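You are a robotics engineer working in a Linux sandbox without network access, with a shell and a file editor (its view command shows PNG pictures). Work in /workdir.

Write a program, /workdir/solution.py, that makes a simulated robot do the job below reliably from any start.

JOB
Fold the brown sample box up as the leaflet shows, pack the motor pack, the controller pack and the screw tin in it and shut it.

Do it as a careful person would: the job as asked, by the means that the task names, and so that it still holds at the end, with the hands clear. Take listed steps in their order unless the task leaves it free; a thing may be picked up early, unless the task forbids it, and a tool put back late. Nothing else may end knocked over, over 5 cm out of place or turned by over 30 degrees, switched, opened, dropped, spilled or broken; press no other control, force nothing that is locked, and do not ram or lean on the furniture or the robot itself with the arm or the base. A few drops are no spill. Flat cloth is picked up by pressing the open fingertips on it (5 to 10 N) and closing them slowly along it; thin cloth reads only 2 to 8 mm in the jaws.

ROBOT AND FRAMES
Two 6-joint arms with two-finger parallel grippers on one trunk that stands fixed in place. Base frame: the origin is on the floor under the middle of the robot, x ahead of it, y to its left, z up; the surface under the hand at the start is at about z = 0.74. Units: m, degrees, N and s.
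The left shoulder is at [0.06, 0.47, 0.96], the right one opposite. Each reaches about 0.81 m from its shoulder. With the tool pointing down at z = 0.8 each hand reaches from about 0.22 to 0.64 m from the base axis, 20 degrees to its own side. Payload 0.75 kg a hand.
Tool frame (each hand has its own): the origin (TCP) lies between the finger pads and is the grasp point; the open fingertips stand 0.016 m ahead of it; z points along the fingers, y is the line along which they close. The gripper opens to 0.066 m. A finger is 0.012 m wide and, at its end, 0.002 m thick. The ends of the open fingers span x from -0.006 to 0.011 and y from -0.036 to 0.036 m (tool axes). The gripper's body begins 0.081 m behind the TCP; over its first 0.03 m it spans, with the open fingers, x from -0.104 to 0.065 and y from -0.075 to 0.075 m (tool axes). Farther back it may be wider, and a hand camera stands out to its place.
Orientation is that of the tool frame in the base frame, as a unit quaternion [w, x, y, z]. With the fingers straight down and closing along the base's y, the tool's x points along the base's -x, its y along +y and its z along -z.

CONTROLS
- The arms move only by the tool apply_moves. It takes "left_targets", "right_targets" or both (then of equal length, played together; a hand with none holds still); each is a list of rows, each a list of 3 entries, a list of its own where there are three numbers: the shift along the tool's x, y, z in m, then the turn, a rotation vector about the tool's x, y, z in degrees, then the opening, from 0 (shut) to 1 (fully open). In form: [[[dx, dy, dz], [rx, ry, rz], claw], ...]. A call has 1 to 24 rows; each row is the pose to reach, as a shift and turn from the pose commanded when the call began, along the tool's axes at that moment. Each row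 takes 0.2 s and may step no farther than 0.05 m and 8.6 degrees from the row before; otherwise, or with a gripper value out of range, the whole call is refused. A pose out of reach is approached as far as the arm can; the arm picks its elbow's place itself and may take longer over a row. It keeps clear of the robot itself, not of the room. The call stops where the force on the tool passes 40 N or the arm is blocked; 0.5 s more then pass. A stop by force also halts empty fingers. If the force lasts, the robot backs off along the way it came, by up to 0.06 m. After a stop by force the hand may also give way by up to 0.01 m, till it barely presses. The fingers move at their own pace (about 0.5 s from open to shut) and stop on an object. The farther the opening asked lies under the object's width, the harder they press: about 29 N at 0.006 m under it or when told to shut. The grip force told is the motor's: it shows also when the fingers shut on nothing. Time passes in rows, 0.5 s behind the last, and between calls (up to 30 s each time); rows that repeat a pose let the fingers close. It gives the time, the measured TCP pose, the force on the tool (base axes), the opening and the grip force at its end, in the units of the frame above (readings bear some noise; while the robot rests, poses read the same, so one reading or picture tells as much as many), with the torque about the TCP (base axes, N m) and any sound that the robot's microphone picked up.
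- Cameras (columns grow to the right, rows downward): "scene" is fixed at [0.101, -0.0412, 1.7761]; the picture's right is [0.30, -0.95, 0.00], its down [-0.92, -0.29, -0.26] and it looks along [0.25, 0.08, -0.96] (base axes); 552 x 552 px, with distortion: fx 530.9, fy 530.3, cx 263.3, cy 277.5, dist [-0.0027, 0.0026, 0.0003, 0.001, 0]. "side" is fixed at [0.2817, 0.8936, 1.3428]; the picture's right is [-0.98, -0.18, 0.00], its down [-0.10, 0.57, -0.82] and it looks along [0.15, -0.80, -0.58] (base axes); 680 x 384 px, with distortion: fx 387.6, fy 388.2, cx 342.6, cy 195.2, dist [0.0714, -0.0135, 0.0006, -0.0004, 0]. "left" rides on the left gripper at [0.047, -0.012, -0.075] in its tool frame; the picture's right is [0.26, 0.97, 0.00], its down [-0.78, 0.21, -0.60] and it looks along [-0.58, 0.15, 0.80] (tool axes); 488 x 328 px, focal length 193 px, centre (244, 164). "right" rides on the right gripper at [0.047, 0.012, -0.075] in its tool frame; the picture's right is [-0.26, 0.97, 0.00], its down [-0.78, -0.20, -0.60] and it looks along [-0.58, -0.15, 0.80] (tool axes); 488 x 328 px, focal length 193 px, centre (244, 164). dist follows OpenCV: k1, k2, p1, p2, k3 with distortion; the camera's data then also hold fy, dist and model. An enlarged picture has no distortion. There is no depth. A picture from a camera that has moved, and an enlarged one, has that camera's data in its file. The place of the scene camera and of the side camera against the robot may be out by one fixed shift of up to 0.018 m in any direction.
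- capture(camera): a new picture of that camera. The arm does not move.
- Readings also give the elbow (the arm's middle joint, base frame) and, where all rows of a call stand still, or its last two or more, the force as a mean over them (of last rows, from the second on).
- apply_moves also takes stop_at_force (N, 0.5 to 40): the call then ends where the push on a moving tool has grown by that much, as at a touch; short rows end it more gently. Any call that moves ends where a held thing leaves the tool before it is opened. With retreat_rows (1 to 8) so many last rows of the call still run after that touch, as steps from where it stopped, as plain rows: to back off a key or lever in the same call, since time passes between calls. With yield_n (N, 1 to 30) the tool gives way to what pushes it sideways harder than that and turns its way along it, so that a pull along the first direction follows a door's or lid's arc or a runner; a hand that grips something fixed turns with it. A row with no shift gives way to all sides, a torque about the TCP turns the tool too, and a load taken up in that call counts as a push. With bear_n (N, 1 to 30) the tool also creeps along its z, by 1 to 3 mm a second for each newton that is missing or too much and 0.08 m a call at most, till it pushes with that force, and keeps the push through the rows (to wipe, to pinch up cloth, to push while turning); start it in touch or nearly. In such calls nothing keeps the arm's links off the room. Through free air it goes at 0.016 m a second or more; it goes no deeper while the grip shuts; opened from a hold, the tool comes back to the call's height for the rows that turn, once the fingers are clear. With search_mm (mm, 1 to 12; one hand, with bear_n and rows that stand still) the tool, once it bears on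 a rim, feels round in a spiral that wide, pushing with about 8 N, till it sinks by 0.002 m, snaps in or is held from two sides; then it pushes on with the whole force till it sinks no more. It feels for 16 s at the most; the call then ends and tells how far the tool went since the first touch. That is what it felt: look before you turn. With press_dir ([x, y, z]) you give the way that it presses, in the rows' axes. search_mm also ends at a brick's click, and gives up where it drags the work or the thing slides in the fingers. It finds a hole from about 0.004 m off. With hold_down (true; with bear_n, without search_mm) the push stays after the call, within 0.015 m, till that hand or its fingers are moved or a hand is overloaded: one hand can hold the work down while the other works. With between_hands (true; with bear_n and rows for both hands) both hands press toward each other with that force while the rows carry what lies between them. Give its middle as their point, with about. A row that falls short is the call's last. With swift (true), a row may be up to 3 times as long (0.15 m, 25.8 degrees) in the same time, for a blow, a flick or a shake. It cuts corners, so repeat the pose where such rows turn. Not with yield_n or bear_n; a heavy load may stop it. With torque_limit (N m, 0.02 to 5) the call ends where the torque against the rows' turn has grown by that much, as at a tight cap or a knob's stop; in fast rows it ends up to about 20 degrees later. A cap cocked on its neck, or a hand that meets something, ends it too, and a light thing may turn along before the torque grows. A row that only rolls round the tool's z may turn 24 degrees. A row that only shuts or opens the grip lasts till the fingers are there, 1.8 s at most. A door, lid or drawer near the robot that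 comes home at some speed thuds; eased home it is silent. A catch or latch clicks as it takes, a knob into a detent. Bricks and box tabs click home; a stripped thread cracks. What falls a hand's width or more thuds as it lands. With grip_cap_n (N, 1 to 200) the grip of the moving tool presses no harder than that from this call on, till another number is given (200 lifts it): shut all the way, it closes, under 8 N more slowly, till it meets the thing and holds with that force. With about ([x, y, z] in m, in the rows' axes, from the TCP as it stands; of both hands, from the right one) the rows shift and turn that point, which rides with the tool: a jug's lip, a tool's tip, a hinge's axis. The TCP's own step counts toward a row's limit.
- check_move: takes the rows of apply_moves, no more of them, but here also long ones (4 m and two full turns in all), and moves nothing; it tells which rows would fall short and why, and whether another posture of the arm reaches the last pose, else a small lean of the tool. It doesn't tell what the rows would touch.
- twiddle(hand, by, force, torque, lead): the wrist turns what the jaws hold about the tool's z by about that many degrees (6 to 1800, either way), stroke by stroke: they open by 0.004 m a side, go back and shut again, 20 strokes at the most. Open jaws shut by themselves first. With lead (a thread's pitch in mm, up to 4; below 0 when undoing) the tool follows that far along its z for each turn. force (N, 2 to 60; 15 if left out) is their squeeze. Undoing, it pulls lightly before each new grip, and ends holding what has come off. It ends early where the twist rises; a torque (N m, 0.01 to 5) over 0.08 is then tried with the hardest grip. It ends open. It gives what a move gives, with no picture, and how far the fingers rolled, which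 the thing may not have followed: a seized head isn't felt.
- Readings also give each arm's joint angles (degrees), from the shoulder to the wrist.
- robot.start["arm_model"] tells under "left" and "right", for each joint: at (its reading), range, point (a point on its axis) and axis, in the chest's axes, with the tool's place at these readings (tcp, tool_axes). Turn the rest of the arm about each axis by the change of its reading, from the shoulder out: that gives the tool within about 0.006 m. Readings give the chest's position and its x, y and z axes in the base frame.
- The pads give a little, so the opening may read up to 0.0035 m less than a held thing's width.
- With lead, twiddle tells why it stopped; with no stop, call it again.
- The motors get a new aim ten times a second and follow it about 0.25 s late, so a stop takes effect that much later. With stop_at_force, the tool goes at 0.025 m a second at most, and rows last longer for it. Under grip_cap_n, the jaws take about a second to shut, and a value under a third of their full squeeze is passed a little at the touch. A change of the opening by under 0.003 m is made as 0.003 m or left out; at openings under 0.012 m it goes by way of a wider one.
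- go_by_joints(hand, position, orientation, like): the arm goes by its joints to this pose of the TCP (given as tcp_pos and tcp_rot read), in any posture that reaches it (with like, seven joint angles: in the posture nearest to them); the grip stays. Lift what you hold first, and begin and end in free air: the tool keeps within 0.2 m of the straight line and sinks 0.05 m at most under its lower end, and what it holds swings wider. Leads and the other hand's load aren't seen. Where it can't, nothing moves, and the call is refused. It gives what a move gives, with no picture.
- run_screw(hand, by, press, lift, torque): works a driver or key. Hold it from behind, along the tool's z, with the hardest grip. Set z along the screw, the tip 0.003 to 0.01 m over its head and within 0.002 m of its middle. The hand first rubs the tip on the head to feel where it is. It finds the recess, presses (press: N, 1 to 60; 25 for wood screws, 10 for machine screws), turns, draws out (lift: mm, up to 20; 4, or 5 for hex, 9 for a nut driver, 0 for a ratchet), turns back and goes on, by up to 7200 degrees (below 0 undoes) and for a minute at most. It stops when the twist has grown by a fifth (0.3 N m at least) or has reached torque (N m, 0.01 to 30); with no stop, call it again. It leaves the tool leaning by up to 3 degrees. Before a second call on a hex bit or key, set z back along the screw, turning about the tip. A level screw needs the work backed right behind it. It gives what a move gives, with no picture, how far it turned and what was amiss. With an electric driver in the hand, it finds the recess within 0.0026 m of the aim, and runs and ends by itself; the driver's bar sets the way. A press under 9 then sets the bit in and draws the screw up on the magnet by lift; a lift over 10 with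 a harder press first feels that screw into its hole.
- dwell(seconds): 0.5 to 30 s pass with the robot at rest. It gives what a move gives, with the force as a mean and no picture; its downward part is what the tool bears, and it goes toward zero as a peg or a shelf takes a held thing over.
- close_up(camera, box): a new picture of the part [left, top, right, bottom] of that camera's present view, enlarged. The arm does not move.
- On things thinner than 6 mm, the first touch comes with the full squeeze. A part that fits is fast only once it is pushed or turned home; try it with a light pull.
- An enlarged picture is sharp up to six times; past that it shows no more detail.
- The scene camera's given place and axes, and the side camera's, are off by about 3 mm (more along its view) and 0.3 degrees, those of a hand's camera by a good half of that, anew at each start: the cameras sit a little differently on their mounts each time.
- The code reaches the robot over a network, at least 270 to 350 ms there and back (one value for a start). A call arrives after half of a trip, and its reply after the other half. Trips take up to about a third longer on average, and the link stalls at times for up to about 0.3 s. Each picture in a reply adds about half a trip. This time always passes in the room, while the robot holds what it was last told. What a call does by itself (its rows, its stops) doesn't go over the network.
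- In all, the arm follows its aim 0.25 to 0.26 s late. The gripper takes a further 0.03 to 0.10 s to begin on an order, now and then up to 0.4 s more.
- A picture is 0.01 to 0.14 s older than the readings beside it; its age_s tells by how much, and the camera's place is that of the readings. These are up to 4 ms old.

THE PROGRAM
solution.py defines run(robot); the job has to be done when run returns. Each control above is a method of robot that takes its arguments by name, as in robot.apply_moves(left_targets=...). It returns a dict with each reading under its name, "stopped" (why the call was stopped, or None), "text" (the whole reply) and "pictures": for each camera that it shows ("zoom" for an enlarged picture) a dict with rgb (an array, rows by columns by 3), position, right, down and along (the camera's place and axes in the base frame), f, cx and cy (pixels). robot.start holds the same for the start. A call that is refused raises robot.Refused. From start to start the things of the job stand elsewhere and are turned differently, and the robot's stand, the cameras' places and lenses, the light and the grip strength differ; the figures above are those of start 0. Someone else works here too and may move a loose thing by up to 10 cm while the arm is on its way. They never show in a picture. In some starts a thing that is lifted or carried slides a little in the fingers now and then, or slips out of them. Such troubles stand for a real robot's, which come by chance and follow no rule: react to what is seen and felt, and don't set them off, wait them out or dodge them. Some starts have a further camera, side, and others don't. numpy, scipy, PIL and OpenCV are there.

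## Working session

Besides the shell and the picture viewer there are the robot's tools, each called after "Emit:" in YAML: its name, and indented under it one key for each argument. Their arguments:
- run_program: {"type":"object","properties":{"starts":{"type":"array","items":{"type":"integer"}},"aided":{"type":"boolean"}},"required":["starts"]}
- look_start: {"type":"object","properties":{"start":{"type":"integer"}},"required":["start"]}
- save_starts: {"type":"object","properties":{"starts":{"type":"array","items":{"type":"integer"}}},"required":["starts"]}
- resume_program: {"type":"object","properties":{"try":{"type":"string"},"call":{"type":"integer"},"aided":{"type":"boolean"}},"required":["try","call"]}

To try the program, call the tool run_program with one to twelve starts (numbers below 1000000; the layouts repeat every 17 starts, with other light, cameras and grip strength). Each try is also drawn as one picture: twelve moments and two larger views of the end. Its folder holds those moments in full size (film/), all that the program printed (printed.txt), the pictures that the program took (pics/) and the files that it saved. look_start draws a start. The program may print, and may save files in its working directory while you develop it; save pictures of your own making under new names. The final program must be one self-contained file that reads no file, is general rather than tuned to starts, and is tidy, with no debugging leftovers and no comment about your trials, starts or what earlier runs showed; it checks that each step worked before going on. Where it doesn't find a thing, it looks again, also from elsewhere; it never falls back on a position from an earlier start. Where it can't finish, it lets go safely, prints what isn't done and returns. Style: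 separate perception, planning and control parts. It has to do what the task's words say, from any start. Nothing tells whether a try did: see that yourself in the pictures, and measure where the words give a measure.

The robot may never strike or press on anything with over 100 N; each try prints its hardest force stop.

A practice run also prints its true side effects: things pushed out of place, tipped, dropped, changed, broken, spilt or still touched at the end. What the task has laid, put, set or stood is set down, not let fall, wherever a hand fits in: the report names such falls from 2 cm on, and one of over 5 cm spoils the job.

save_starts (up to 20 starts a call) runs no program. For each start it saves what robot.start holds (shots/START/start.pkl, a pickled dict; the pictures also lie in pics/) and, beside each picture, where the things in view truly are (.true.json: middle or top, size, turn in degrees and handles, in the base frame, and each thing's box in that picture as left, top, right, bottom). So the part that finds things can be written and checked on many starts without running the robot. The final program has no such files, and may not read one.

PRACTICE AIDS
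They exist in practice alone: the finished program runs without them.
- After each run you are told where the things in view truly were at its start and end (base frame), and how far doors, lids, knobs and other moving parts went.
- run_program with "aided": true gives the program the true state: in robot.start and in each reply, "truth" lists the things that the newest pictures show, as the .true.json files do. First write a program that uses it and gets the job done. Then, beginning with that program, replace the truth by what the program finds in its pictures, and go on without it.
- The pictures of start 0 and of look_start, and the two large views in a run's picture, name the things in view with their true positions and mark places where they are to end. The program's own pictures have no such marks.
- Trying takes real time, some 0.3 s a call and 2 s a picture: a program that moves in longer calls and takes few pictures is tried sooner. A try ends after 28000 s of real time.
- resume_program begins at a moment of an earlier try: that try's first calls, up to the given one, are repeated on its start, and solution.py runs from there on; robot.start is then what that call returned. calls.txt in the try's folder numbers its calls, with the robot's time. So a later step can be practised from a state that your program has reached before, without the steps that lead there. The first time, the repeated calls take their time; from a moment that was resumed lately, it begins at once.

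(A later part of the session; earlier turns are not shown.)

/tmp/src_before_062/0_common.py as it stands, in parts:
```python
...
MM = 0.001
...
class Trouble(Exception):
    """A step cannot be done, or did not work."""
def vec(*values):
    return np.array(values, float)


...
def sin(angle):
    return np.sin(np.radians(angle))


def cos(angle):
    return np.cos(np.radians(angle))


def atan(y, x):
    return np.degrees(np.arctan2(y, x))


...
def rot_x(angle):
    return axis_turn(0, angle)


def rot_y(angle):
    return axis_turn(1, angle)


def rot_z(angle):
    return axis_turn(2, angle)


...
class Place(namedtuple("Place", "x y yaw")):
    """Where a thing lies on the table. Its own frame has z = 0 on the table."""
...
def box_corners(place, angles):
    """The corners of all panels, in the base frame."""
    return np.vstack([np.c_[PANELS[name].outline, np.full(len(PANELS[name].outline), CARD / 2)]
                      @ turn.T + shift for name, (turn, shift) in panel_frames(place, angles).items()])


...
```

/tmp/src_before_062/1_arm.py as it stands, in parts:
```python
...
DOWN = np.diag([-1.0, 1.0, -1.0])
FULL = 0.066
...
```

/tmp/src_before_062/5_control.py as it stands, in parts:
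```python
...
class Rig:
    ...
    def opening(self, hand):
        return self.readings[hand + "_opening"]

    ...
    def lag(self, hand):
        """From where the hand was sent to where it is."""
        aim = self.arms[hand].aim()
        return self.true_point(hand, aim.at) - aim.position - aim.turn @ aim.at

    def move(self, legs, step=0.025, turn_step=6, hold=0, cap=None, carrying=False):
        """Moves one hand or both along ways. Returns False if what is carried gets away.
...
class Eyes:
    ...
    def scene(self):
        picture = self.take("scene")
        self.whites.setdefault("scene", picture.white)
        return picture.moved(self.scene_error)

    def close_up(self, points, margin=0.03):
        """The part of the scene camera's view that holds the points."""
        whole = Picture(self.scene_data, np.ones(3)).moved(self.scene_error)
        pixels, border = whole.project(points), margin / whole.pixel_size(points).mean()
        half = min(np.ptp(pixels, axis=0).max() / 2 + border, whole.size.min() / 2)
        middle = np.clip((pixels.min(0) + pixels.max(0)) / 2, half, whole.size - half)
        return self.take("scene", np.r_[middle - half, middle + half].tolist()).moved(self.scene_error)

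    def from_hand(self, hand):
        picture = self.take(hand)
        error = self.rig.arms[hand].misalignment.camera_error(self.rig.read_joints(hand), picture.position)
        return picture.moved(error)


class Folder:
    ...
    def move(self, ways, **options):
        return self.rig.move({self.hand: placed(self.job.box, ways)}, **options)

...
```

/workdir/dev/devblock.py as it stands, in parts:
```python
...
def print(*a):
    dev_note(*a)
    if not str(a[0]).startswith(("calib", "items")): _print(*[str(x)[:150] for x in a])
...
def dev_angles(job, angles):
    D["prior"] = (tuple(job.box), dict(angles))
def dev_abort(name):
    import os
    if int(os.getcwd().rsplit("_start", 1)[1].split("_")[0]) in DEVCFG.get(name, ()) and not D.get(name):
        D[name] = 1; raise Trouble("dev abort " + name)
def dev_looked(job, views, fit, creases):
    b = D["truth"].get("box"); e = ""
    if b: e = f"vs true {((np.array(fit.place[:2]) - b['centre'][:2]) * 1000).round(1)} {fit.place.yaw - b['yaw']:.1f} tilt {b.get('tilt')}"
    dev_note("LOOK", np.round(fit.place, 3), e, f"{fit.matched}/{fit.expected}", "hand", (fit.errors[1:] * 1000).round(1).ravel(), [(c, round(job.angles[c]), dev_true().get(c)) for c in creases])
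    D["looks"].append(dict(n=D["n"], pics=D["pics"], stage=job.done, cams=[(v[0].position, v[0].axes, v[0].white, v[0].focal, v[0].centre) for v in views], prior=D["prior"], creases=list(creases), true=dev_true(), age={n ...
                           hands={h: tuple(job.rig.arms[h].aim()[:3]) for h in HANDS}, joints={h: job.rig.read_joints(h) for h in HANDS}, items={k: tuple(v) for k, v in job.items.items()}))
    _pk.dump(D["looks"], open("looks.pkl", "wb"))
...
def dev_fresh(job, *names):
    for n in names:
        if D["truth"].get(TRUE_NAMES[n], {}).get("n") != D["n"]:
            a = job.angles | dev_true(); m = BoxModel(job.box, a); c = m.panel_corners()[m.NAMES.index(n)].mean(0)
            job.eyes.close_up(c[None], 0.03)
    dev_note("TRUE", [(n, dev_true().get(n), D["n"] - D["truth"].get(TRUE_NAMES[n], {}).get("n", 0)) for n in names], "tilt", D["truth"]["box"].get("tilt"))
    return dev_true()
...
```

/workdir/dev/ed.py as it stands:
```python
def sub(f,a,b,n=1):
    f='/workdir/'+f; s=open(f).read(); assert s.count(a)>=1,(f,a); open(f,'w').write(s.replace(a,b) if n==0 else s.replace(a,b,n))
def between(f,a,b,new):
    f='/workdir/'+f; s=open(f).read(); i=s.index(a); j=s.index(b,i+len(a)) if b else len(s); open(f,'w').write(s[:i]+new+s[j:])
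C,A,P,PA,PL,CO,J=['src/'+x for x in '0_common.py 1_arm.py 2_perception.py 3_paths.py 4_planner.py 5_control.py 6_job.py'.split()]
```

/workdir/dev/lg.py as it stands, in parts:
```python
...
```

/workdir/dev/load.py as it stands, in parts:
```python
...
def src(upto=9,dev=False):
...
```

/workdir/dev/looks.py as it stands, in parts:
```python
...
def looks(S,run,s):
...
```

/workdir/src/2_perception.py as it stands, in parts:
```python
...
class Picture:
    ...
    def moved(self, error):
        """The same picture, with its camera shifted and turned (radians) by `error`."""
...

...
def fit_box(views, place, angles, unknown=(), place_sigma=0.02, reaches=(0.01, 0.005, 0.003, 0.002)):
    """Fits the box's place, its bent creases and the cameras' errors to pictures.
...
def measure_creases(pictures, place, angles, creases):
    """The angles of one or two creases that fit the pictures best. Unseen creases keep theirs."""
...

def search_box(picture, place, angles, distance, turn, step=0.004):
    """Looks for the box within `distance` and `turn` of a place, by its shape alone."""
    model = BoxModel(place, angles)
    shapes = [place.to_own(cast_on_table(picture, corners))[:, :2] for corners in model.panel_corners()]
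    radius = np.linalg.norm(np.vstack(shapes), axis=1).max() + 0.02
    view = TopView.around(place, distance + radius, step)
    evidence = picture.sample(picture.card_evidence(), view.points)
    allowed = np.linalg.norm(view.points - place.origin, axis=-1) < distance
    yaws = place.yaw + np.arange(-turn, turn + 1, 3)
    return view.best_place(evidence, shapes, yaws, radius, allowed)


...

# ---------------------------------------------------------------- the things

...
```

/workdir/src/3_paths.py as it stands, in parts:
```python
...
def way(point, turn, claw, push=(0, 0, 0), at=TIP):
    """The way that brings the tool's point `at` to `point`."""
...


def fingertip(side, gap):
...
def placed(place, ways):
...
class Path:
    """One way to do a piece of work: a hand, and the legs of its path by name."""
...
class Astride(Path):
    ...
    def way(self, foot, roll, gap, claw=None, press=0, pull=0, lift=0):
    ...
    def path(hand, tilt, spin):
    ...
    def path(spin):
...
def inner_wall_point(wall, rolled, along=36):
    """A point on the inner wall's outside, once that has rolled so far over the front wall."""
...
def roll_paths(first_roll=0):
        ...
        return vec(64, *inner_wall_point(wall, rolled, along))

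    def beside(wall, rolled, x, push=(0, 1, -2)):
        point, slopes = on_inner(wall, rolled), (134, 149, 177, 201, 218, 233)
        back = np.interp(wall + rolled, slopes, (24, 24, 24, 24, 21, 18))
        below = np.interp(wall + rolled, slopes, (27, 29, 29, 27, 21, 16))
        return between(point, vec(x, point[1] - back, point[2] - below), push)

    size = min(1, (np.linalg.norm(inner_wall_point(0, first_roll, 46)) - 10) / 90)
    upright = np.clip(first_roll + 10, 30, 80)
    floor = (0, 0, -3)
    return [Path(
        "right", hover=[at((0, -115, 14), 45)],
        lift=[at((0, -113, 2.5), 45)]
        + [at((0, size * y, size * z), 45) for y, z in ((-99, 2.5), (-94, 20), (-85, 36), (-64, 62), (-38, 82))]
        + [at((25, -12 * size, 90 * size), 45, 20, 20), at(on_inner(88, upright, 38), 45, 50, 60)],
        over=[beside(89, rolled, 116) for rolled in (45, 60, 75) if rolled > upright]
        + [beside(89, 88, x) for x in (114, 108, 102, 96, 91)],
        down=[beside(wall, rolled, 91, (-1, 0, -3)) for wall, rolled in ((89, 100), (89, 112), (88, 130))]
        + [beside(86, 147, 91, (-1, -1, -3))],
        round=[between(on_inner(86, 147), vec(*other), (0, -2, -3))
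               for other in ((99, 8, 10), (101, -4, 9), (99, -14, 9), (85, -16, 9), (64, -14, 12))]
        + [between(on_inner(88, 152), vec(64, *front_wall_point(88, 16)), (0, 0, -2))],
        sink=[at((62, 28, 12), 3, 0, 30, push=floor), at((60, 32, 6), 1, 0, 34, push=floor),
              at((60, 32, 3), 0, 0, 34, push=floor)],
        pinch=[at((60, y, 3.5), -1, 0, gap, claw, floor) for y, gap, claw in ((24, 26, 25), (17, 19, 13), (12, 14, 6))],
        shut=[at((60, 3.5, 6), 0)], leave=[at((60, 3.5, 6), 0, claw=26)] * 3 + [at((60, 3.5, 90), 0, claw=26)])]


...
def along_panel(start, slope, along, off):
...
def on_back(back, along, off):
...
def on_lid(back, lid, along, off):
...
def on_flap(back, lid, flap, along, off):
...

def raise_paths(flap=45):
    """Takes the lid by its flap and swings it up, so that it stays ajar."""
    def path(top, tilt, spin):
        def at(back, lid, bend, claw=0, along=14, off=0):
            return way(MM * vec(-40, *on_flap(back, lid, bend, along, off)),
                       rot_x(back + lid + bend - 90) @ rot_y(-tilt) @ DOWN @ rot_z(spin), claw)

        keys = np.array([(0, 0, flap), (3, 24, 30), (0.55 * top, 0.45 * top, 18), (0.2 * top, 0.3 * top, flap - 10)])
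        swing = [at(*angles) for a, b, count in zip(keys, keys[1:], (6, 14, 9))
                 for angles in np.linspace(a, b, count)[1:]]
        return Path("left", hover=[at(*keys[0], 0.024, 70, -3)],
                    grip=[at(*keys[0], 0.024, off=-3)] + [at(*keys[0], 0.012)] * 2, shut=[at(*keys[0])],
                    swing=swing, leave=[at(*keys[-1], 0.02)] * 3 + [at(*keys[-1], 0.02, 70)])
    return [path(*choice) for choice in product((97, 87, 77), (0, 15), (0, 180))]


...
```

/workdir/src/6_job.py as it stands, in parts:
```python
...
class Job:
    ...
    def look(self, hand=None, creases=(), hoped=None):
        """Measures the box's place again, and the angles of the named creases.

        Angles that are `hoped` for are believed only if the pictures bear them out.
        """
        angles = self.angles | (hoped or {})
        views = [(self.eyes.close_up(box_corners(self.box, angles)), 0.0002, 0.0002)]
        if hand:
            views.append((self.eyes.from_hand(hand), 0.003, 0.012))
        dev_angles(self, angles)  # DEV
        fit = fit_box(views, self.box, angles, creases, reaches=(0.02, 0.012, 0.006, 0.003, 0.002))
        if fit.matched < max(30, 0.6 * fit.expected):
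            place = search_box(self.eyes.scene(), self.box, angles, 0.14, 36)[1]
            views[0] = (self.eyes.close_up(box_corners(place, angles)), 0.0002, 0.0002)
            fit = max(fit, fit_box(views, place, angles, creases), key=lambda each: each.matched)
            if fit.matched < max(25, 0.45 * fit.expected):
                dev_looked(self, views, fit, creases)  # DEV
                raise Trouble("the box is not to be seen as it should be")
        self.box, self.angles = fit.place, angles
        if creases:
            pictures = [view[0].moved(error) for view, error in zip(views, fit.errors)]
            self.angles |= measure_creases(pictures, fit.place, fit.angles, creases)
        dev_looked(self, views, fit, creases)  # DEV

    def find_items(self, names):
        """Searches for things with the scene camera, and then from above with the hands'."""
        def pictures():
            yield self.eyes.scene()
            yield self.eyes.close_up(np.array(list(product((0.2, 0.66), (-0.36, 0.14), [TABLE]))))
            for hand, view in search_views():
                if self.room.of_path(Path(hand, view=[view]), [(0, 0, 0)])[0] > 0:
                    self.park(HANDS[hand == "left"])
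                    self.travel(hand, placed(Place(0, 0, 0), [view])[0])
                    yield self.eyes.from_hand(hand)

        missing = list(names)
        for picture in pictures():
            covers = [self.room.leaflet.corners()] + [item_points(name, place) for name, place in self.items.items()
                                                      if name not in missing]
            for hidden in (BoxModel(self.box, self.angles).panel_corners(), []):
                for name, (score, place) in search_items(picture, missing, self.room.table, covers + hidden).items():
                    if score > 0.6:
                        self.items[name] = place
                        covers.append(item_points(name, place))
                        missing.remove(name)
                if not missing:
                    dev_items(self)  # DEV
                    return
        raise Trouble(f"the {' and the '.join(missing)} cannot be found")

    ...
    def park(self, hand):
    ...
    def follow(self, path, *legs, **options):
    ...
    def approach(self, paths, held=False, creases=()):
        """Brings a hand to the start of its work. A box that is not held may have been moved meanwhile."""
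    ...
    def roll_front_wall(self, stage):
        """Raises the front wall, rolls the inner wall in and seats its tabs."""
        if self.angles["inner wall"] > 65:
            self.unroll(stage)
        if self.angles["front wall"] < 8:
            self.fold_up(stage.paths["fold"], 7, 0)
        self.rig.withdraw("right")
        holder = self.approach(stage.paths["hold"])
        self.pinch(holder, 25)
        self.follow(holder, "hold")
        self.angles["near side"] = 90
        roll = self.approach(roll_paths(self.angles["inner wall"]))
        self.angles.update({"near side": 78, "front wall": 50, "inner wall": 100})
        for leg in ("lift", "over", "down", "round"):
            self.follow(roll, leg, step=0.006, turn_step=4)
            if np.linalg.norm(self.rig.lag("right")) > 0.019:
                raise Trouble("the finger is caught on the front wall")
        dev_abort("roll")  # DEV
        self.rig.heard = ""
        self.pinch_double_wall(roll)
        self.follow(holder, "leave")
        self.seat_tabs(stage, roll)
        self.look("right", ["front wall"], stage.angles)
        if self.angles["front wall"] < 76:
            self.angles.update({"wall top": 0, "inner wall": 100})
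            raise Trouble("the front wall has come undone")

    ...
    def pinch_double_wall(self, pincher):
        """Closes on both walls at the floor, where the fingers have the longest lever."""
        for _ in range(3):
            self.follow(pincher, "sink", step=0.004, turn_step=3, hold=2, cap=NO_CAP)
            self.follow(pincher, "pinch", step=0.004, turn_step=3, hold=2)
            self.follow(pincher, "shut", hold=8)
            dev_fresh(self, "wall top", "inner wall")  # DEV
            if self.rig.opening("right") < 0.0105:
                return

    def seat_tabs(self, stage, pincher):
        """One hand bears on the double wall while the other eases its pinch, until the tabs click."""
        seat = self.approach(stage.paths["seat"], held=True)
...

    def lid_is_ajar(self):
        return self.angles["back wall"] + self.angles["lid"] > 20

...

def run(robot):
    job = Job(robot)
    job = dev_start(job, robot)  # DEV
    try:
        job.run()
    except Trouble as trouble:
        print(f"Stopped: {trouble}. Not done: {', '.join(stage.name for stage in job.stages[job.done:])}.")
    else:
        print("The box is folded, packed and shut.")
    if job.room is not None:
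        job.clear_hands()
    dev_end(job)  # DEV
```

```bash
cd /workdir && python3 dev/lg.py 063 8 "near side" 60 "xxxx" | grep -B8 -A6 "attempt 1" | cut -c1-230; grep -A8 "lid, attempt 1" runs/063_start0/log.txt runs/063_start6/log.txt -h | cut -c1-170; cat src/1_arm.py | sed -n 1,40p; grep -n "def plan_route" -A42 src/4_planner.py
```

```text
113 lift/release l lag [-1 1 1] F [2 -2 8] op 65.9/0 NS=25
114 lift/release l lag [-1 2 0] F [0 -1 -2] op 65.9/0
116 LOOK [0.402 0.119 9.914] vs true [2.4 -0.8] -0.1 tilt 0 282/285 [('near side', 22, 25.0)]
117 turn/stand l lag [-1 1 -1] F [-2 3 2] op 65.9/0
118 turn/stand l lag [1 -1 1] F [-1 0 20] op 65.8/0
119 turn/stand l lag [2 -1 1] F [0 1 26] op 65.9/0
120 fold_up/turn l lag [-1 -3 1] F [-4 1 24] op 43.5/7 NS=81
121 turn/release l lag [-7 -4 1] F [0 -1 3] op 47.8/0 NS=53 STOP stopped in row 5 (left hand): the force on the tool passed its limit at 40 N (the readings are from after
121 near side, attempt 1: a move was stopped in row 5 (left hand): the force on the tool passed its limit at 40 N (the readings are from after the stop); the commanded po
122 clear_hands/withdraw l lag [-2 0 -4] F [-1 0 -2] op 63.4/0 NS=40
123 travel/travel l lag [-3 -2 0] F [-2 -2 -2] op 63.4/0
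124 LOOK [0.41 0.121 9.944] vs true [2.2 -1. ] -0.1 tilt 0 276/278 [('near side', 37, 39.9)]
125 travel/travel l lag [2 2 -1] F [-2 3 0] op 63.4/0
126 travel/travel l lag [2 0 1] F [1 -1 1] op 63.4/0
128 LOOK [0.41 0.121 9.948] vs true [2.4 -1.1] -0.1 tilt 0 332/339 []
438 lid, attempt 1: dev abort flap
439 clear_hands/withdraw r lag [ 2 -1 -1] F [ 0 -3 -1] op 15.5/0 BW=90 lid=52 flap=112
440 clear_hands/withdraw l lag [2 1 1] F [ 0  0 -3] op 64.4/0 BW=84 lid=57 flap=85
441 travel/travel r lag [ 3  0 -1] F [3 0 1] op 65.9/0 BW=77 lid=51 flap=73
442 travel/travel l lag [-2  0 -2] F [-2 -1 -2] op 64.4/0 
445 LOOK [ 0.38  -0.03   2.362] vs true [2.5 3.1] 1.4 tilt 0 16/17 hand [] [('back wall', 90, 76.9), ('lid', 63, 51.0)]
445 lid, attempt 2: the box is not to be seen as it should be
448 LOOK [ 0.38  -0.03   2.378] vs true [2.5 3.1] 1.4 tilt 0 16/17 hand [] [('back wall', 90, 76.9), ('lid', 63, 51.0)]
448 lid, attempt 3: the box is not to be seen as it should be
--
460 lid, attempt 1: the lid is not down with its flap inside
461 clear_hands/withdraw r lag [ 3 -4  1] F [ 0  1 -1] op 16.0/0 lid=50 flap=67
462 travel/travel r lag [-1  0  0] F [ 0  1 -4] op 66.0/0 
465 LOOK [ 0.39  -0.049  1.978] vs true [-1.4 -2.4] -0.0 tilt 0 25/66 hand [] [('back wall', 88, 84.5), ('lid', 63, 50.3)]
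465 lid, attempt 2: the box is not to be seen as it should be
468 LOOK [ 0.389 -0.049  1.998] vs true [-1.5 -2.3] -0.0 tilt 0 25/65 hand [] [('back wall', 88, 84.5), ('lid', 63, 50.3)]
468 lid, attempt 3: the box is not to be seen as it should be
471 LOOK [ 0.39  -0.049  1.981] vs true [-1.4 -2.4] -0.0 tilt 0 25/66 hand [] [('back wall', 88, 84.5), ('lid', 63, 50.3)]
471 lid, attempt 4: the box is not to be seen as it should be
# Tool frame: fingers straight down, closing along the base's y.
DOWN = np.diag([-1.0, 1.0, -1.0])
FULL = 0.066
TIP = vec(0.002, 0, 0.016)
# The robot's stand overhangs the table's near edge: its front, underside and top.
STAND_FRONT, STAND_UNDER, STAND_TOP = 0.187, 0.795, 0.86


class Linkage:
    """Closed-form kinematics of one arm. Joint angles count alike for both arms."""

    MOVING = [0, 1, 3, 4, 5, 6]
    TOOL = np.array([[0.0, 0, 1], [0, 1, 0], [-1, 0, 0]])
    LEAST_BEND = 6

    def __init__(self, start, hand):
        model = start["arm_model"][hand]
        points = np.array(model["point"]) + start["chest position"]
        self.signs = vec(-1, 1, 1, -1, 1, -1) if hand == "left" else np.ones(6)
        self.limits = np.array(model["range"])[self.MOVING]
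        self.limits[4, 0] = self.LEAST_BEND
        self.shoulder = points[1]
        upper = points[3] - points[1]
        self.upper = np.linalg.norm(upper)
        self.fore = np.linalg.norm(points[5] - points[3])
        self.hand = np.linalg.norm(vec(*model["tcp"]) + start["chest position"] - points[5])
        out = rot_z(self.from_readings(model["at"])[0])[:, 0]
        self.crook = atan(upper @ out, upper[2]) - model["at"][1]

    def from_readings(self, readings):
        return np.array(readings)[self.MOVING] * self.signs

    def to_readings(self, joints):
        return [float(a) for a in np.insert(joints * self.signs, 2, 0)]

    def chain(self, joints):
        """TCP, tool axes, and a point on each joint's axis with that axis."""
        swing, lift, bend, roll, pitch, spin = np.moveaxis(joints, -1, 0)
        plane = rot_z(swing)
        elbow = self.shoulder + self.upper * (plane @ rot_y(lift + self.crook))[..., 2]
274:def plan_route(linkage, start, goal, clearance):
275-    """Ways from one pose to another through free air, with the wrist turning as its joints allow.
276-
277-    `clearance` gives the room in mm that points have.
278-    """
279-    ends = [linkage.solve(w.position, w.turn)[0] for w in (start, goal)]
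280-    count = int(max(np.abs(ends[1] - ends[0]).max() / 10, np.linalg.norm(goal.position - start.position) / 0.03)) + 2
281-    shares = np.linspace(0, 1, count)[:, None]
282-    by_joints, turns = linkage.pose(ends[0] + shares * (ends[1] - ends[0]))
283-    claws = np.interp(shares[:, 0], (0, 1), (start.claw, goal.claw))
284-    bulge = np.minimum(3 * np.minimum(shares, 1 - shares), 1)
285-    best = (-np.inf, None)
286-    for rise, back, line in product((0, 0.03, 0.06, 0.1, 0.15), (0, 0.06, 0.12), (True, False)):
287-        positions = start.position + shares * (goal.position - start.position) if line else by_joints
288-        positions = positions + bulge * vec(-back, 0, 0) + rise * UP
289-        joints, spare = linkage.solve(positions, turns)
290-        if spare[1:-1].min(initial=9) < 1 or np.abs(np.diff(joints, axis=0)).max() > 45:
291-            continue
292-        room = clearance(np.array([gripper_points(*pose) for pose in zip(positions, turns, claws)])).min(1)
293-        if rise and min(spare[0], spare[-1]) < 1:
294-            continue
295-        score = min(room.min(), 20) - 30 * rise - 20 * back - (not line)
296-        if score > best[0]:
297-            best = (score, [Way(*pose, np.zeros(3), goal.at) for pose in zip(positions, turns, claws)])
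298-        if room.min() >= 20:
299-            break
300-    if best[0] < -8:
301-        raise Trouble("no free route for the hand")
302-    return best[1] + [goal]
303-
304-
```

```bash
cd /workdir && cat dev/looks.py dev/load.py dev/ed.py; sed -n 286,289p /tmp/src_before_062/3_paths.py; cat build.py
```

```text
import sys,glob,pickle,re; sys.path.insert(0,'/workdir/dev')
from load import *
def looks(S,run,s):
    d=glob.glob(f'/workdir/runs/{run}*_start{s}')[0]
    fs=[f for f in sorted(glob.glob(d+'/pics/*.png')) if '/000_' not in f]
    js=None
    for L in pickle.load(open(d+'/looks.pkl','rb')):
        L['run'],L['s']=run,s
        def views(L=L):
            out=[]; cand=fs[max(0,L['pics']-4):L['pics']][::-1]
            for k,(pos,axes,white,focal,centre) in enumerate(L['cams']):
                f=[f for f in cand if ('zoom' in f)==(k==0) and 'scene' not in f][0]
                p=S.Picture(pic(f),white); p.position,p.axes=pos,axes; p.file=f
                out.append((p,0.0002,0.0002) if k==0 else (p,0.003,0.012))
            return out
        L['views']=views
        yield L
def draw(S,p,model,col=(255,0,0),base=None):
    import cv2
    im=np.clip(p.colour*170,0,255).astype(np.uint8).copy() if base is None else base
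    pts=model.from_flat(S.RIMS.panel,S.RIMS.point); hit,far=model.first_hit(p.position,pts)
    vis=far>np.linalg.norm(pts-p.position,axis=1)-0.004
    for q in p.project(pts[vis]): cv2.circle(im,(int(q[0]),int(q[1])),1,col,-1)
    return im
import glob,json,pickle,numpy as np,sys,types
from PIL import Image
np.set_printoptions(precision=4,suppress=True,linewidth=200)
def src(upto=9,dev=False):
    m=types.ModuleType('S'); sys.modules['S']=m
    for f in sorted(glob.glob('/workdir/src/[0-9]*.py')):
        if int(f.split('/')[-1][0])<=upto: exec(compile(open(f).read(),f,'exec'),m.__dict__)
    return m
def pic(f):
    c=json.load(open(f[:-4]+'.json')); c={k:(np.array(v) if isinstance(v,list) else v) for k,v in c.items()}
    c['rgb']=np.array(Image.open(f).convert('RGB')); return c
def truth(i):
    T={}
    for f in glob.glob(f'/workdir/shots/{i}/pics/*.true.json'):
        for t in json.load(open(f))['things']: T[t['name']]=t
    return T
def sheet(ims,cols,out='/workdir/v/m.png',w=None):
    import cv2
    ims=[np.dstack([i]*3) if i.ndim==2 else i for i in ims]
    if w: ims=[cv2.resize(i,(w,int(i.shape[0]*w/i.shape[1])),interpolation=cv2.INTER_AREA if w<i.shape[1] else cv2.INTER_CUBIC) for i in ims]
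    h=max(i.shape[0] for i in ims); W=max(i.shape[1] for i in ims); o=np.zeros((h*-(-len(ims)//cols),W*cols,3),np.uint8)
    for k,i in enumerate(ims): o[k//cols*h:k//cols*h+i.shape[0],k%cols*W:k%cols*W+i.shape[1]]=np.clip(i,0,255)
    Image.fromarray(o).save(out)
def sub(f,a,b,n=1):
    f='/workdir/'+f; s=open(f).read(); assert s.count(a)>=1,(f,a); open(f,'w').write(s.replace(a,b) if n==0 else s.replace(a,b,n))
def between(f,a,b,new):
    f='/workdir/'+f; s=open(f).read(); i=s.index(a); j=s.index(b,i+len(a)) if b else len(s); open(f,'w').write(s[:i]+new+s[j:])
C,A,P,PA,PL,CO,J=['src/'+x for x in '0_common.py 1_arm.py 2_perception.py 3_paths.py 4_planner.py 5_control.py 6_job.py'.split()]
            + [between(on_inner(88, 152), vec(64, *front_wall_point(88, 16)), (0, 0, -2))],
            pinch=[at((64, 25, 16), 5, 0, 28), at((64, 22, 12), -5, 0, 26), at((64, 17, 10), -1, 0, 20, 14),
                   at((64, 12, 9), 2, 0, 14, 6), at((64, 8.5, 9), 1, 0, 10, 0)],
            shut=[at((64, 3.5, 9), 1)], leave=[at((64, 3.5, 9), 1, claw=26)] * 3 + [at((64, 3.5, 90), 1, claw=26)])
import glob,sys,json
s=''.join(open(f).read() for f in sorted(glob.glob('/workdir/src/[0-9]*.py')))
if sys.argv[1:2]==['final']:
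    s=''.join(l for l in s.splitlines(True) if not l.rstrip().endswith('# DEV'))
else:
    s+=open('/workdir/dev/devblock.py').read().replace('DEVCFG = {}','DEVCFG = dict(%s)'%','.join(sys.argv[1:]))
compile(s,'solution.py','exec'); open('/workdir/solution.py','w').write(s); print(len(s.splitlines()),'lines')
```

```bash
cd /workdir && cp -r src /tmp/src_before_064 && python3 - <<'E'
import sys; sys.path.insert(0,'dev')
from ed import *
sub(P,'''def search_box(picture''','''def locate_box(views, place, angles, creases):
    """Fits the box near a place. Returns the fit and the measured angles of the named creases.

    If too little shows apart from the panels that hang on these, they are measured beforehand.
    """
    reaches = (0.02, 0.012, 0.006, 0.003, 0.002)
    fit = fit_box(views, place, angles, creases, reaches=reaches)
    if not creases:
        return fit, {}
    if fit.matched < max(50, 0.6 * fit.expected):
        rough = measure_creases([view[0] for view in views], place, angles, creases)
        fit = max(fit, fit_box(views, place, angles | rough, reaches=reaches), key=lambda each: each.matched)
    pictures = [view[0].moved(error) for view, error in zip(views, fit.errors)]
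    return fit, measure_creases(pictures, fit.place, fit.angles, creases)


def search_box(picture''')
between(J,'''        angles = self.angles | (hoped or {})
        views''','''    def find_items''','''        def close_up(place):
            corners = [box_corners(place, each) for each in (angles, angles | dict.fromkeys(creases, 0))]
            return self.eyes.close_up(np.vstack(corners)), 0.0002, 0.0002

        angles = self.angles | (hoped or {})
        views = [close_up(self.box)] + ([(self.eyes.from_hand(hand), 0.003, 0.012)] if hand else [])
        dev_angles(self, angles)  # DEV
        fit, measured = locate_box(views, self.box, angles, creases)
        if fit.matched < max(30, 0.6 * fit.expected):
            place = search_box(self.eyes.scene(), self.box, angles | measured, 0.14, 36)[1]
            views[0] = close_up(place)
            fit, measured = max((fit, measured), locate_box(views, place, angles, creases),
                                key=lambda each: each[0].matched)
            if fit.matched < max(25, 0.45 * fit.expected):
                dev_looked(self, views, fit, creases)  # DEV
                raise Trouble("the box is not to be seen as it should be")
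        self.box, self.angles = fit.place, angles | measured
        dev_looked(self, views, fit, creases)  # DEV

''')
E
cat > dev/t_lid.py <<'E'
import sys; sys.path.insert(0,'/workdir/dev')
from looks import *
from multiprocessing import Pool
S=src(2)
def one(a):
    run,s=a; out=[]
    for L in looks(S,run,s):
        if L['stage']!=10 or not L['creases']: continue
        v=L['views'](); place,ang=L['prior']; place=S.Place(*place)
        fit,m=S.locate_box(v,place,ang,['back wall','lid'])
        t=L['true']; a=L['age']
        out.append(f"{run}/{s} n{L['n']} v{len(v)} prior {[round(ang[k]) for k in ('back wall','lid','flap')]} {fit.matched}/{fit.expected} got {m['back wall']:.0f},{m['lid']:.0f} true {t['back wall']:.0f}({a['back wall']}),{t['lid']:.0f}({a['lid']}),{t['flap']:.0f} d {np.round((np.array(fit.place[:2])-L['box']['centre'][:2])*1000)}")
    return out
with Pool(6) as p:
    for o in p.map(one,[('063',s) for s in (0,3,5,6,8,10,11)]): print('\n'.join(o))
E
nproc; time python3 dev/t_lid.py
```

```text
2
063/0 n420 v2 prior [18, 17, 46] 115/121 got 14,20 true 18(0),15(0),39 d [1. 3.]
063/0 n434 v2 prior [90, 62, 36] 83/84 got 91,63 true 91(0),62(0),39 d [3. 3.]
063/0 n445 v1 prior [90, 63, 34] 163/225 got 52,32 true 77(4),51(4),73 d [1. 2.]
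063/0 n448 v1 prior [90, 63, 34] 163/224 got 52,32 true 77(7),51(7),73 d [1. 2.]
063/0 n451 v1 prior [90, 63, 34] 162/225 got 52,32 true 77(10),51(10),73 d [1. 2.]
063/3 n419 v2 prior [18, 17, 38] 208/211 got 18,2 true 22(0),-0(0),33 d [ 2. -6.]
063/3 n438 v2 prior [90, 62, 36] 107/109 got -1,8 true 6(0),-2(0),70 d [ 2. -5.]
063/3 n455 v2 prior [88, 82, 90] 74/75 got 9,-3 true 6(0),-2(0),70 d [ 2. -5.]
063/3 n467 v2 prior [88, 91, 90] 122/140 got 4,3 true 6(0),-2(0),70 d [ 2. -5.]
063/5 n455 v2 prior [18, 17, 40] 195/197 got 16,11 true 17(0),9(0),36 d [ 5. -0.]
063/5 n469 v2 prior [90, 62, 36] 96/101 got 91,62 true 90(0),61(0),36 d [7. 2.]
063/5 n481 v2 prior [88, 82, 90] 110/130 got 86,90 true 87(0),86(0),91 d [ 6. -0.]
063/5 n489 v2 prior [88, 91, 90] 186/306 got 89,91 true 87(3),92(0),87 d [6. 0.]
063/6 n423 v2 prior [18, 17, 45] 207/209 got 26,-5 true 16(0),9(0),39 d [-2. -2.]
063/6 n437 v2 prior [90, 62, 36] 108/108 got 92,58 true 91(0),58(0),39 d [-2.  0.]
063/6 n449 v2 prior [88, 82, 90] 85/109 got 86,79 true 85(0),75(0),111 d [-2. -0.]
063/6 n460 v2 prior [88, 91, 90] 101/260 got 70,72 true 84(5),64(0),76 d [-9. -6.]
063/6 n465 v1 prior [88, 63, 80] 164/305 got 49,51 true 84(10),50(4),67 d [-2. -3.]
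063/6 n468 v1 prior [88, 63, 80] 164/304 got 49,51 true 84(13),50(7),67 d [-2. -3.]
063/6 n471 v1 prior [88, 63, 80] 164/304 got 49,51 true 84(16),50(10),67 d [-2. -3.]
063/8 n467 v2 prior [18, 17, 38] 220/222 got 16,11 true 18(0),9(0),34 d [ 2. -0.]
063/8 n481 v2 prior [90, 62, 36] 103/105 got 94,60 true 90(0),62(0),34 d [2. 2.]
063/8 n495 v2 prior [88, 82, 90] 87/91 got 91,84 true 87(0),86(0),91 d [2. 1.]
063/8 n504 v2 prior [88, 91, 90] 85/89 got 85,97 true 88(3),93(0),87 d [ 2. -1.]
063/10 n432 v2 prior [18, 17, 36] 131/136 got 24,5 true 18(0),12(0),32 d [8. 1.]
063/10 n446 v2 prior [90, 62, 36] 93/95 got 92,59 true 91(0),59(0),32 d [9. 1.]
063/10 n455 v1 prior [90, 62, 60] 66/70 got 56,28 true 76(2),51(2),72 d [8. 1.]
063/10 n459 v2 prior [56, 28, 60] 117/124 got 54,30 true 49(0),51(6),72 d [8. 2.]
063/10 n471 v2 prior [90, 62, 36] 100/100 got 91,63 true 90(0),62(0),71 d [9. 1.]
063/10 n480 v2 prior [88, 82, 90] 155/173 got 91,80 true 86(0),83(0),92 d [8. 3.]
063/10 n487 v2 prior [88, 91, 90] 62/70 got 86,92 true 87(3),91(0),88 d [ 7. -1.]
063/11 n430 v2 prior [18, 17, 39] 151/153 got 25,-4 true 21(0),-0(0),38 d [ 1. -3.]
063/11 n444 v2 prior [90, 62, 36] 104/106 got 91,60 true 91(0),59(0),38 d [1. 0.]
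063/11 n458 v2 prior [88, 82, 90] 84/117 got 94,77 true 90(0),80(0),67 d [ 0. -2.]
063/11 n465 v1 prior [88, 82, 65] 261/265 got 49,49 true 77(4),58(4),65 d [ 0. -2.]
063/11 n469 v2 prior [49, 49, 65] 163/168 got 50,48 true 51(0),58(8),65 d [ 0. -1.]
063/11 n483 v2 prior [90, 62, 36] 94/107 got 80,77 true 88(0),64(0),65 d [ 1. -0.]
063/11 n495 v2 prior [88, 82, 90] 112/118 got 88,85 true 87(0),85(0),92 d [ 1. -1.]
063/11 n503 v2 prior [88, 91, 90] 77/94 got 85,93 true 88(3),93(0),87 d [ 0. -3.]
real	0m15.710s
user	0m27.508s
sys	0m0.226s
```

```bash
cd /workdir && python3 - <<'E'
import sys; sys.path.insert(0,'dev')
from ed import *
# ---- front wall
sub(PA,'''    size = min(1, (np.linalg.norm(inner_wall_point(0, first_roll, 46)) - 10) / 90)
''','''    # Creases that were folded before give way easily, so that the finger has to push nearer to the base.
    size = np.interp(first_roll, (18, 28), (1, 0.75))
''')
between(PA,'''        sink=[at((62, 28, 12)''','''        shut=[at((60, 3.5, 6), 0)]''','''        close=[at((62, 20, 22), 10, 0, 23), at((61, 16, 20), 0, 0, 18, 14)],
        sink=[at((60, y, z), 0, 0, y + 2, push=(0, 0, -down)) for y, z, down in ((20, 14, 5), (24, 7, 6), (24, 3, 5))],
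        pinch=[at((60, y, 3.5), -1, 0, gap, claw, (0, 0, -3)) for y, gap, claw in ((17, 19, 13), (12, 14, 6))],
''')
sub(PA,'''    floor = (0, 0, -3)
''','')
sub(J,'''        self.rig.heard = ""
        self.pinch_double_wall(roll)
        self.follow(holder, "leave")
''','''        self.rig.heard = ""
        self.follow(roll, "close", step=0.004, turn_step=3, hold=2)
        self.pinch_double_wall(roll)
        self.follow(holder, "leave")
''')
sub(J,'''            if self.rig.opening("right") < 0.0105:
                return
''','''            if self.rig.opening("right") < 0.0105:
                break
        if not 0.005 < self.rig.opening("right") < 0.015:
            raise Trouble("the fingers have not closed on the double wall")
''')
# ---- lid
between(PA,'''def raise_paths(''','''# ---------------------------------------------------------------- the things''','''def raise_paths(back=0, lid=0, flap=45):
    """Takes the lid by its flap and swings it up, so that it stays ajar."""
    flap = max(flap, 42 - back - lid)  # any flatter, and the gripper's body would meet the table

    def path(top, tilt, spin):
        def at(angles, claw=0, along=14, off=0):
            return way(MM * vec(-40, *on_flap(*angles, along, off)),
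                       rot_x(sum(angles) - 90) @ rot_y(-tilt) @ DOWN @ rot_z(spin), claw)

        keys = np.array([(back, lid, flap), (back + 3, 24, 30), (0.55 * top, 0.45 * top, 18),
                         (0.2 * top, 0.3 * top, 35)])
        swing = [at(angles) for a, b, count in zip(keys, keys[1:], (6, 14, 9)) for angles in np.linspace(a, b, count)[1:]]
        return Path("left", hover=[at(keys[0], 0.024, 70, -3)],
                    grip=[at(keys[0], 0.024, off=-3)] + [at(keys[0], 0.012)] * 2, shut=[at(keys[0])],
                    swing=swing, leave=[at(keys[-1], 0.02)] * 3 + [at(keys[-1], 0.02, 70)])
    return [path(*choice) for choice in product((97, 87, 77), (0, 15), (0, 180))]


def across_lid(first, second, push, tilt, spin):
    """The way with one fingertip at `first` and the other toward `second`, which is nearer the back wall."""
    y, z = np.subtract(second, first)
    gap = min(MM * np.hypot(y, z), FULL)
    return way(MM * vec(0, *first), rot_x(atan(z, y)) @ rot_y(-tilt) @ DOWN @ rot_z(spin), gap, (0, *push),
               fingertip(-1 if spin == 0 else 1, gap))


def lid_push_paths(back=18, lid=17, flap=40):
    """One fingertip comes under the lid and pushes it over; the other then keeps the back wall upright."""
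    edge_y, edge_z = on_lid(back, lid, 142.7, 0)
    first_y, first_z = max(edge_y, 190), np.clip(edge_z - 22, 32, 83)
    clear_y = max(first_y + 28, on_flap(back, lid, flap, 40.6, 0)[0] + 20)

    def path(tilt, spin):
        def upper(y, z, gap=66, slope=66, push=0):
            return across_lid((y, z), along_panel(vec(y, z), -slope, gap, 0), (-push, 0), tilt, spin)

        def low(y):
            return upper(y, first_z, max(4, first_z - 28), np.interp(first_z, (32, 60), (56, 66)))

        def both(angle, along, push=4, down=2):
            return across_lid(on_lid(90, angle, along, 2.5), on_back(90, 38, 2.5), (-push, -down), tilt, spin)

        return Path(
            "left", hover=[low(clear_y)],
            up=[low(first_y - 25), upper(first_y - 55, 83), upper(100, 83, push=1)],
            wall=[upper(78, 85, push=2), upper(66, 86, 58, push=3), both(32, 34, down=1)],
            wings=[both(40, 34), both(46, 38), both(52, 44), both(60, 50), both(67, 52)],
            slack=[both(65, 52, 0.3)], meet=[both(64, 52, 2.5)], bend=[both(64, 52, 8)],
            enter=[both(68, 52, 6), both(74, 52, 5), both(80, 52, 4)], home=[both(82, 52, 2), both(88, 52, 1)],
            leave=[upper(*on_lid(90, 70, 52, 25), 50, 35)])
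    return [path(*choice) for choice in product((0, 15, 30), (0, 180))]


def flap_push_paths():
    """The shut fingers back the tray. Then one fingertip bends the flap well in and the other
    comes down on the lid; together they lead the flap down behind the front wall."""
    def path(tilt, spin):
        def lower(point, gap=0.01, push=(0, 0)):
            return across_lid(point, along_panel(vec(*point), 48, gap, 0), push, tilt, spin)

        def at_flap(angle, bend, push=0, off=3):
            return lower(on_flap(89, angle, bend, 26, off), 33, -push * vec(cos(angle + bend), sin(angle + bend)))

        def both(angle, bend, push):
            return across_lid(on_flap(89, angle, bend, 23, 3), on_lid(89, angle, 118, 2.5), push, tilt, spin)

        def upper(angle, slope, gap, down=0, off=2.5):
            point = on_lid(89, angle, 120, off)
            return across_lid(along_panel(point, slope, -gap, 0), point, (0, -down), tilt, spin)

        return Path(
            "right", hover=[lower((-100, 45))], stop=[lower((-80, 32))], firm=[lower((-80, 32), push=(4, 0))],
            back=[lower((-80, 32), push=(force, 0)) for force in np.linspace(1, 3, 8)],
            over=[lower((-120, 45)), lower((-135, 100)), lower((-112, 138), 33)],
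            meet=[at_flap(61, 32, off=14), at_flap(61, 34), at_flap(63, 54, 1), at_flap(64, 78, 3)],
            bend=[at_flap(64, 95, 5), at_flap(65, 110, 7), at_flap(66, 126, 8)],
            enter=[both(67, 114, (5, -1)), both(72, 110, (4, -3)), both(77, 107, (3, -4)), both(81, 104, (2, -4))],
            home=[upper(81, 20, 38, 3), upper(82, 18, 52, 3), upper(86, 22, 60, 3), upper(92, 25, 60, 3)],
            leave=[upper(92, 25, 60, off=6), upper(92, 25, 60, off=70)])
    return [path(*choice) for choice in product((0, 15), (0, 180))]


''')
between(J,'''    def lid_is_ajar(self):''','''def run(robot):''','''    def lid_angles(self):
        return [max(0, self.angles[name]) for name in ("back wall", "lid", "flap")]

    def lid_is_ajar(self):
        """Whether there is room for a finger under the lid's edge."""
        return on_lid(*self.lid_angles()[:2], 142.7, 0)[1] > 50

    def raise_lid(self, stage):
        holder = self.approach(stage.paths["hold"])
        self.pinch(holder, 18)
        self.follow(holder, "hold")
        lifter = self.approach(raise_paths(*self.lid_angles()))
        self.pinch(lifter, 14)
        self.follow(lifter, "swing", "leave", step=0.015, turn_step=5)
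        self.follow(holder, "leave")
        self.angles.update({"back wall": 18, "lid": 12, "flap": 36})
        self.park("left")
        dev_fresh(self, "back wall", "lid", "flap")  # DEV

    def shut(self, stage):
        """The left hand pushes the lid over; the right backs the tray and then guides the flap in."""
        if not self.lid_is_ajar():
            self.raise_lid(stage)
        guide = self.approach(stage.paths["guide"], creases=stage.creases)
        if not self.lid_is_ajar():
            raise Trouble("the lid has not come up")
        self.follow(guide, "stop", step=0.008)
        pusher = self.approach(lid_push_paths(*self.lid_angles()), held=True)
        self.together(pusher, guide, ("up", None), ("wall", "back"), ("wings", "firm"), ("slack", "stop"), (None, "over"))
        self.check_lid(90, 61, 12, "the lid has not come over")
        self.angles["flap"] = 68
        self.together(pusher, guide, ("meet", "meet"), ("bend", "bend"))
        dev_abort("flap")  # DEV
        self.together(pusher, guide, ("enter", "enter"))
        if self.rig.lag("right")[2] > 0.016:
            raise Trouble("the flap does not go down behind the front wall")
        self.together(pusher, guide, ("home", "home"), ("leave", None), (None, "leave"))
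        self.park("left")
        self.check_lid(88, 92, 8, "the lid does not stay down", flap=88)

    def together(self, left, right, *pairs):
        """Both hands follow their paths, a pair of legs at a time."""
        for names in pairs:
            legs = {path.hand: placed(self.box, path.legs[name]) for path, name in zip((left, right), names) if name}
            self.rig.move(legs, step=0.008, turn_step=4)
            dev_fresh(self, "back wall", "lid", "flap", "near wing")  # DEV

    def check_lid(self, back, lid, tolerance, complaint, **hoped):
        self.look("right", ["back wall", "lid"], {"back wall": back, "lid": lid, **hoped})
        if self.angles["back wall"] + self.angles["lid"] < back + lid - tolerance:
            raise Trouble(complaint)


''')
E
cat dev/t_plan.py; timeout 550 python3 dev/t_plan.py 2>&1 | tail -22 | cut -c1-200
```

```text
import sys,time,os; sys.path.insert(0,'/workdir/dev')
from load import *
S=src(4); globals().update({k:v for k,v in S.__dict__.items() if not k.startswith('__')})
def world(i):
    T=truth(i); start=pickle.load(open(f'shots/{i}/start.pkl','rb'))
    f=f'runs/055_start{i}/pics/003_scene.png'; sc=Picture(pic(f) if os.path.exists(f) else start['pictures']['scene']).moved(vec(0,.005,-.012,0,0,0))
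    lf=find_leaflet(sc); tb=TableTop([sc]); b=T['brown sample box']
    if i in(4,8,12,16): k=np.argmax(tb.inward[:,1]); tb.offsets[tb.inward[:,1]>.5]-=.08
    return Room({h:Linkage(start,h) for h in HANDS},tb,lf),Place(*b['centre'][:2],b['yaw']),{n:Place(*T[n]['centre'][:2],T[n]['yaw']) for n in ITEMS}
if __name__=='__main__':
  t=time.time(); stages=plan_stages(); print('stages',time.time()-t)
  for i in [int(a) for a in sys.argv[1:]] or range(17):
    room,p,items=world(i); t=time.time(); P=BoxPlanner(room,stages); t1=time.time(); out=[]
    print(i,'leaflet',np.array(room.leaflet).round(3),'box',np.array(p))
    for k,s in enumerate(stages):
        p,path=P.next_place(k,p); out.append((f'->{np.array(p).round(2)}{path.hand[0]} ' if path else '')+f'{P.stage_room(k,np.array([p]))[0]:.0f}')
    print('   ',' '.join(out),'t',round(t1-t,1),round(time.time()-t1,1))
6 leaflet [  0.605   0.27  -16.5  ] box [ 0.338  0.165 -9.   ]
    40 ->[  0.39   0.12 -10.  ]l 21 44 ->[ 0.39 -0.06  0.  ]l 34 22 20 28 31 33 26 39 t 1.0 0.2
7 leaflet [ 0.638  0.14  -5.5  ] box [  0.392   0.152 -21.   ]
    20 27 38 ->[ 0.39 -0.06  0.  ]l 34 22 20 28 31 33 26 39 t 1.3 0.2
8 leaflet [0.515 0.358 1.   ] box [0.352 0.165 9.   ]
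    20 ->[ 0.4   0.16 10.  ]l 24 17 ->[ 0.39 -0.06  5.  ]l 22 22 22 ->[ 0.38 -0.1   0.  ]r 18 16 24 42 40 t 0.7 0.2
9 leaflet [ 0.613  0.078 -3.5  ] box [0.343 0.16  4.   ]
    ->[0.43 0.14 4.  ]l 16 20 29 ->[  0.39  -0.04 -10.  ]l 18 13 18 17 16 33 32 40 t 1.1 0.2
10 leaflet [0.688 0.255 6.   ] box [ 0.49   0.165 12.   ]
    ->[ 0.45  0.18 12.  ]l 24 20 ->[ 0.41 -0.06 15.  ]l 20 21 18 21 ->[ 0.42 -0.02 -5.  ]r 18 19 34 15 40 t 0.9 0.2
11 leaflet [ 0.64   0.235 10.   ] box [  0.338   0.142 -15.   ]
    39 ->[  0.39   0.12 -10.  ]l 21 44 ->[ 0.39 -0.06  0.  ]l 34 22 20 28 31 33 26 39 t 1.2 0.2
12 leaflet [  0.545   0.348 -12.   ] box [  0.333   0.198 -20.   ]
    21 ->[ 0.39  0.2  -5.  ]l 19 16 ->[ 0.39 -0.06 10.  ]l 23 23 23 ->[0.38 0.06 0.  ]r 18 ->[0.37 0.   5.  ]l 22 49 20 27 t 0.7 0.2
13 leaflet [0.658 0.223 1.5  ] box [ 0.352  0.188 18.   ]
    54 ->[  0.38   0.16 -25.  ]l 26 36 ->[ 0.39 -0.06  0.  ]l 34 22 20 28 31 33 26 39 t 1.3 0.3
14 leaflet [  0.52   0.22 -12.  ] box [ 0.365  0.207 -7.   ]
    ->[ 0.35  0.24 -7.  ]l 21 ->[ 0.39  0.2  -5.  ]l 19 18 ->[ 0.37 -0.02  5.  ]l 23 12 18 ->[  0.35   0.08 -10.  ]l 20 ->[0.35 0.02 0.  ]l 27 37 20 37 t 0.5 0.2
15 leaflet [ 0.6    0.183 -9.5  ] box [  0.349   0.119 -23.   ]
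    25 ->[  0.39   0.12 -10.  ]l 21 44 ->[ 0.39 -0.06  0.  ]l 34 22 20 28 31 33 26 39 t 1.2 0.2
16 leaflet [  0.56    0.265 -12.   ] box [0.294 0.227 1.   ]
    30 ->[  0.39   0.16 -10.  ]l 21 26 ->[ 0.38 -0.04  0.  ]l 29 17 25 18 16 40 33 46 t 0.8 0.2
```

```bash
cd /workdir && python3 build.py 'roll=(7,)' 'flap=(0,)'
```

```text
2755 lines
```

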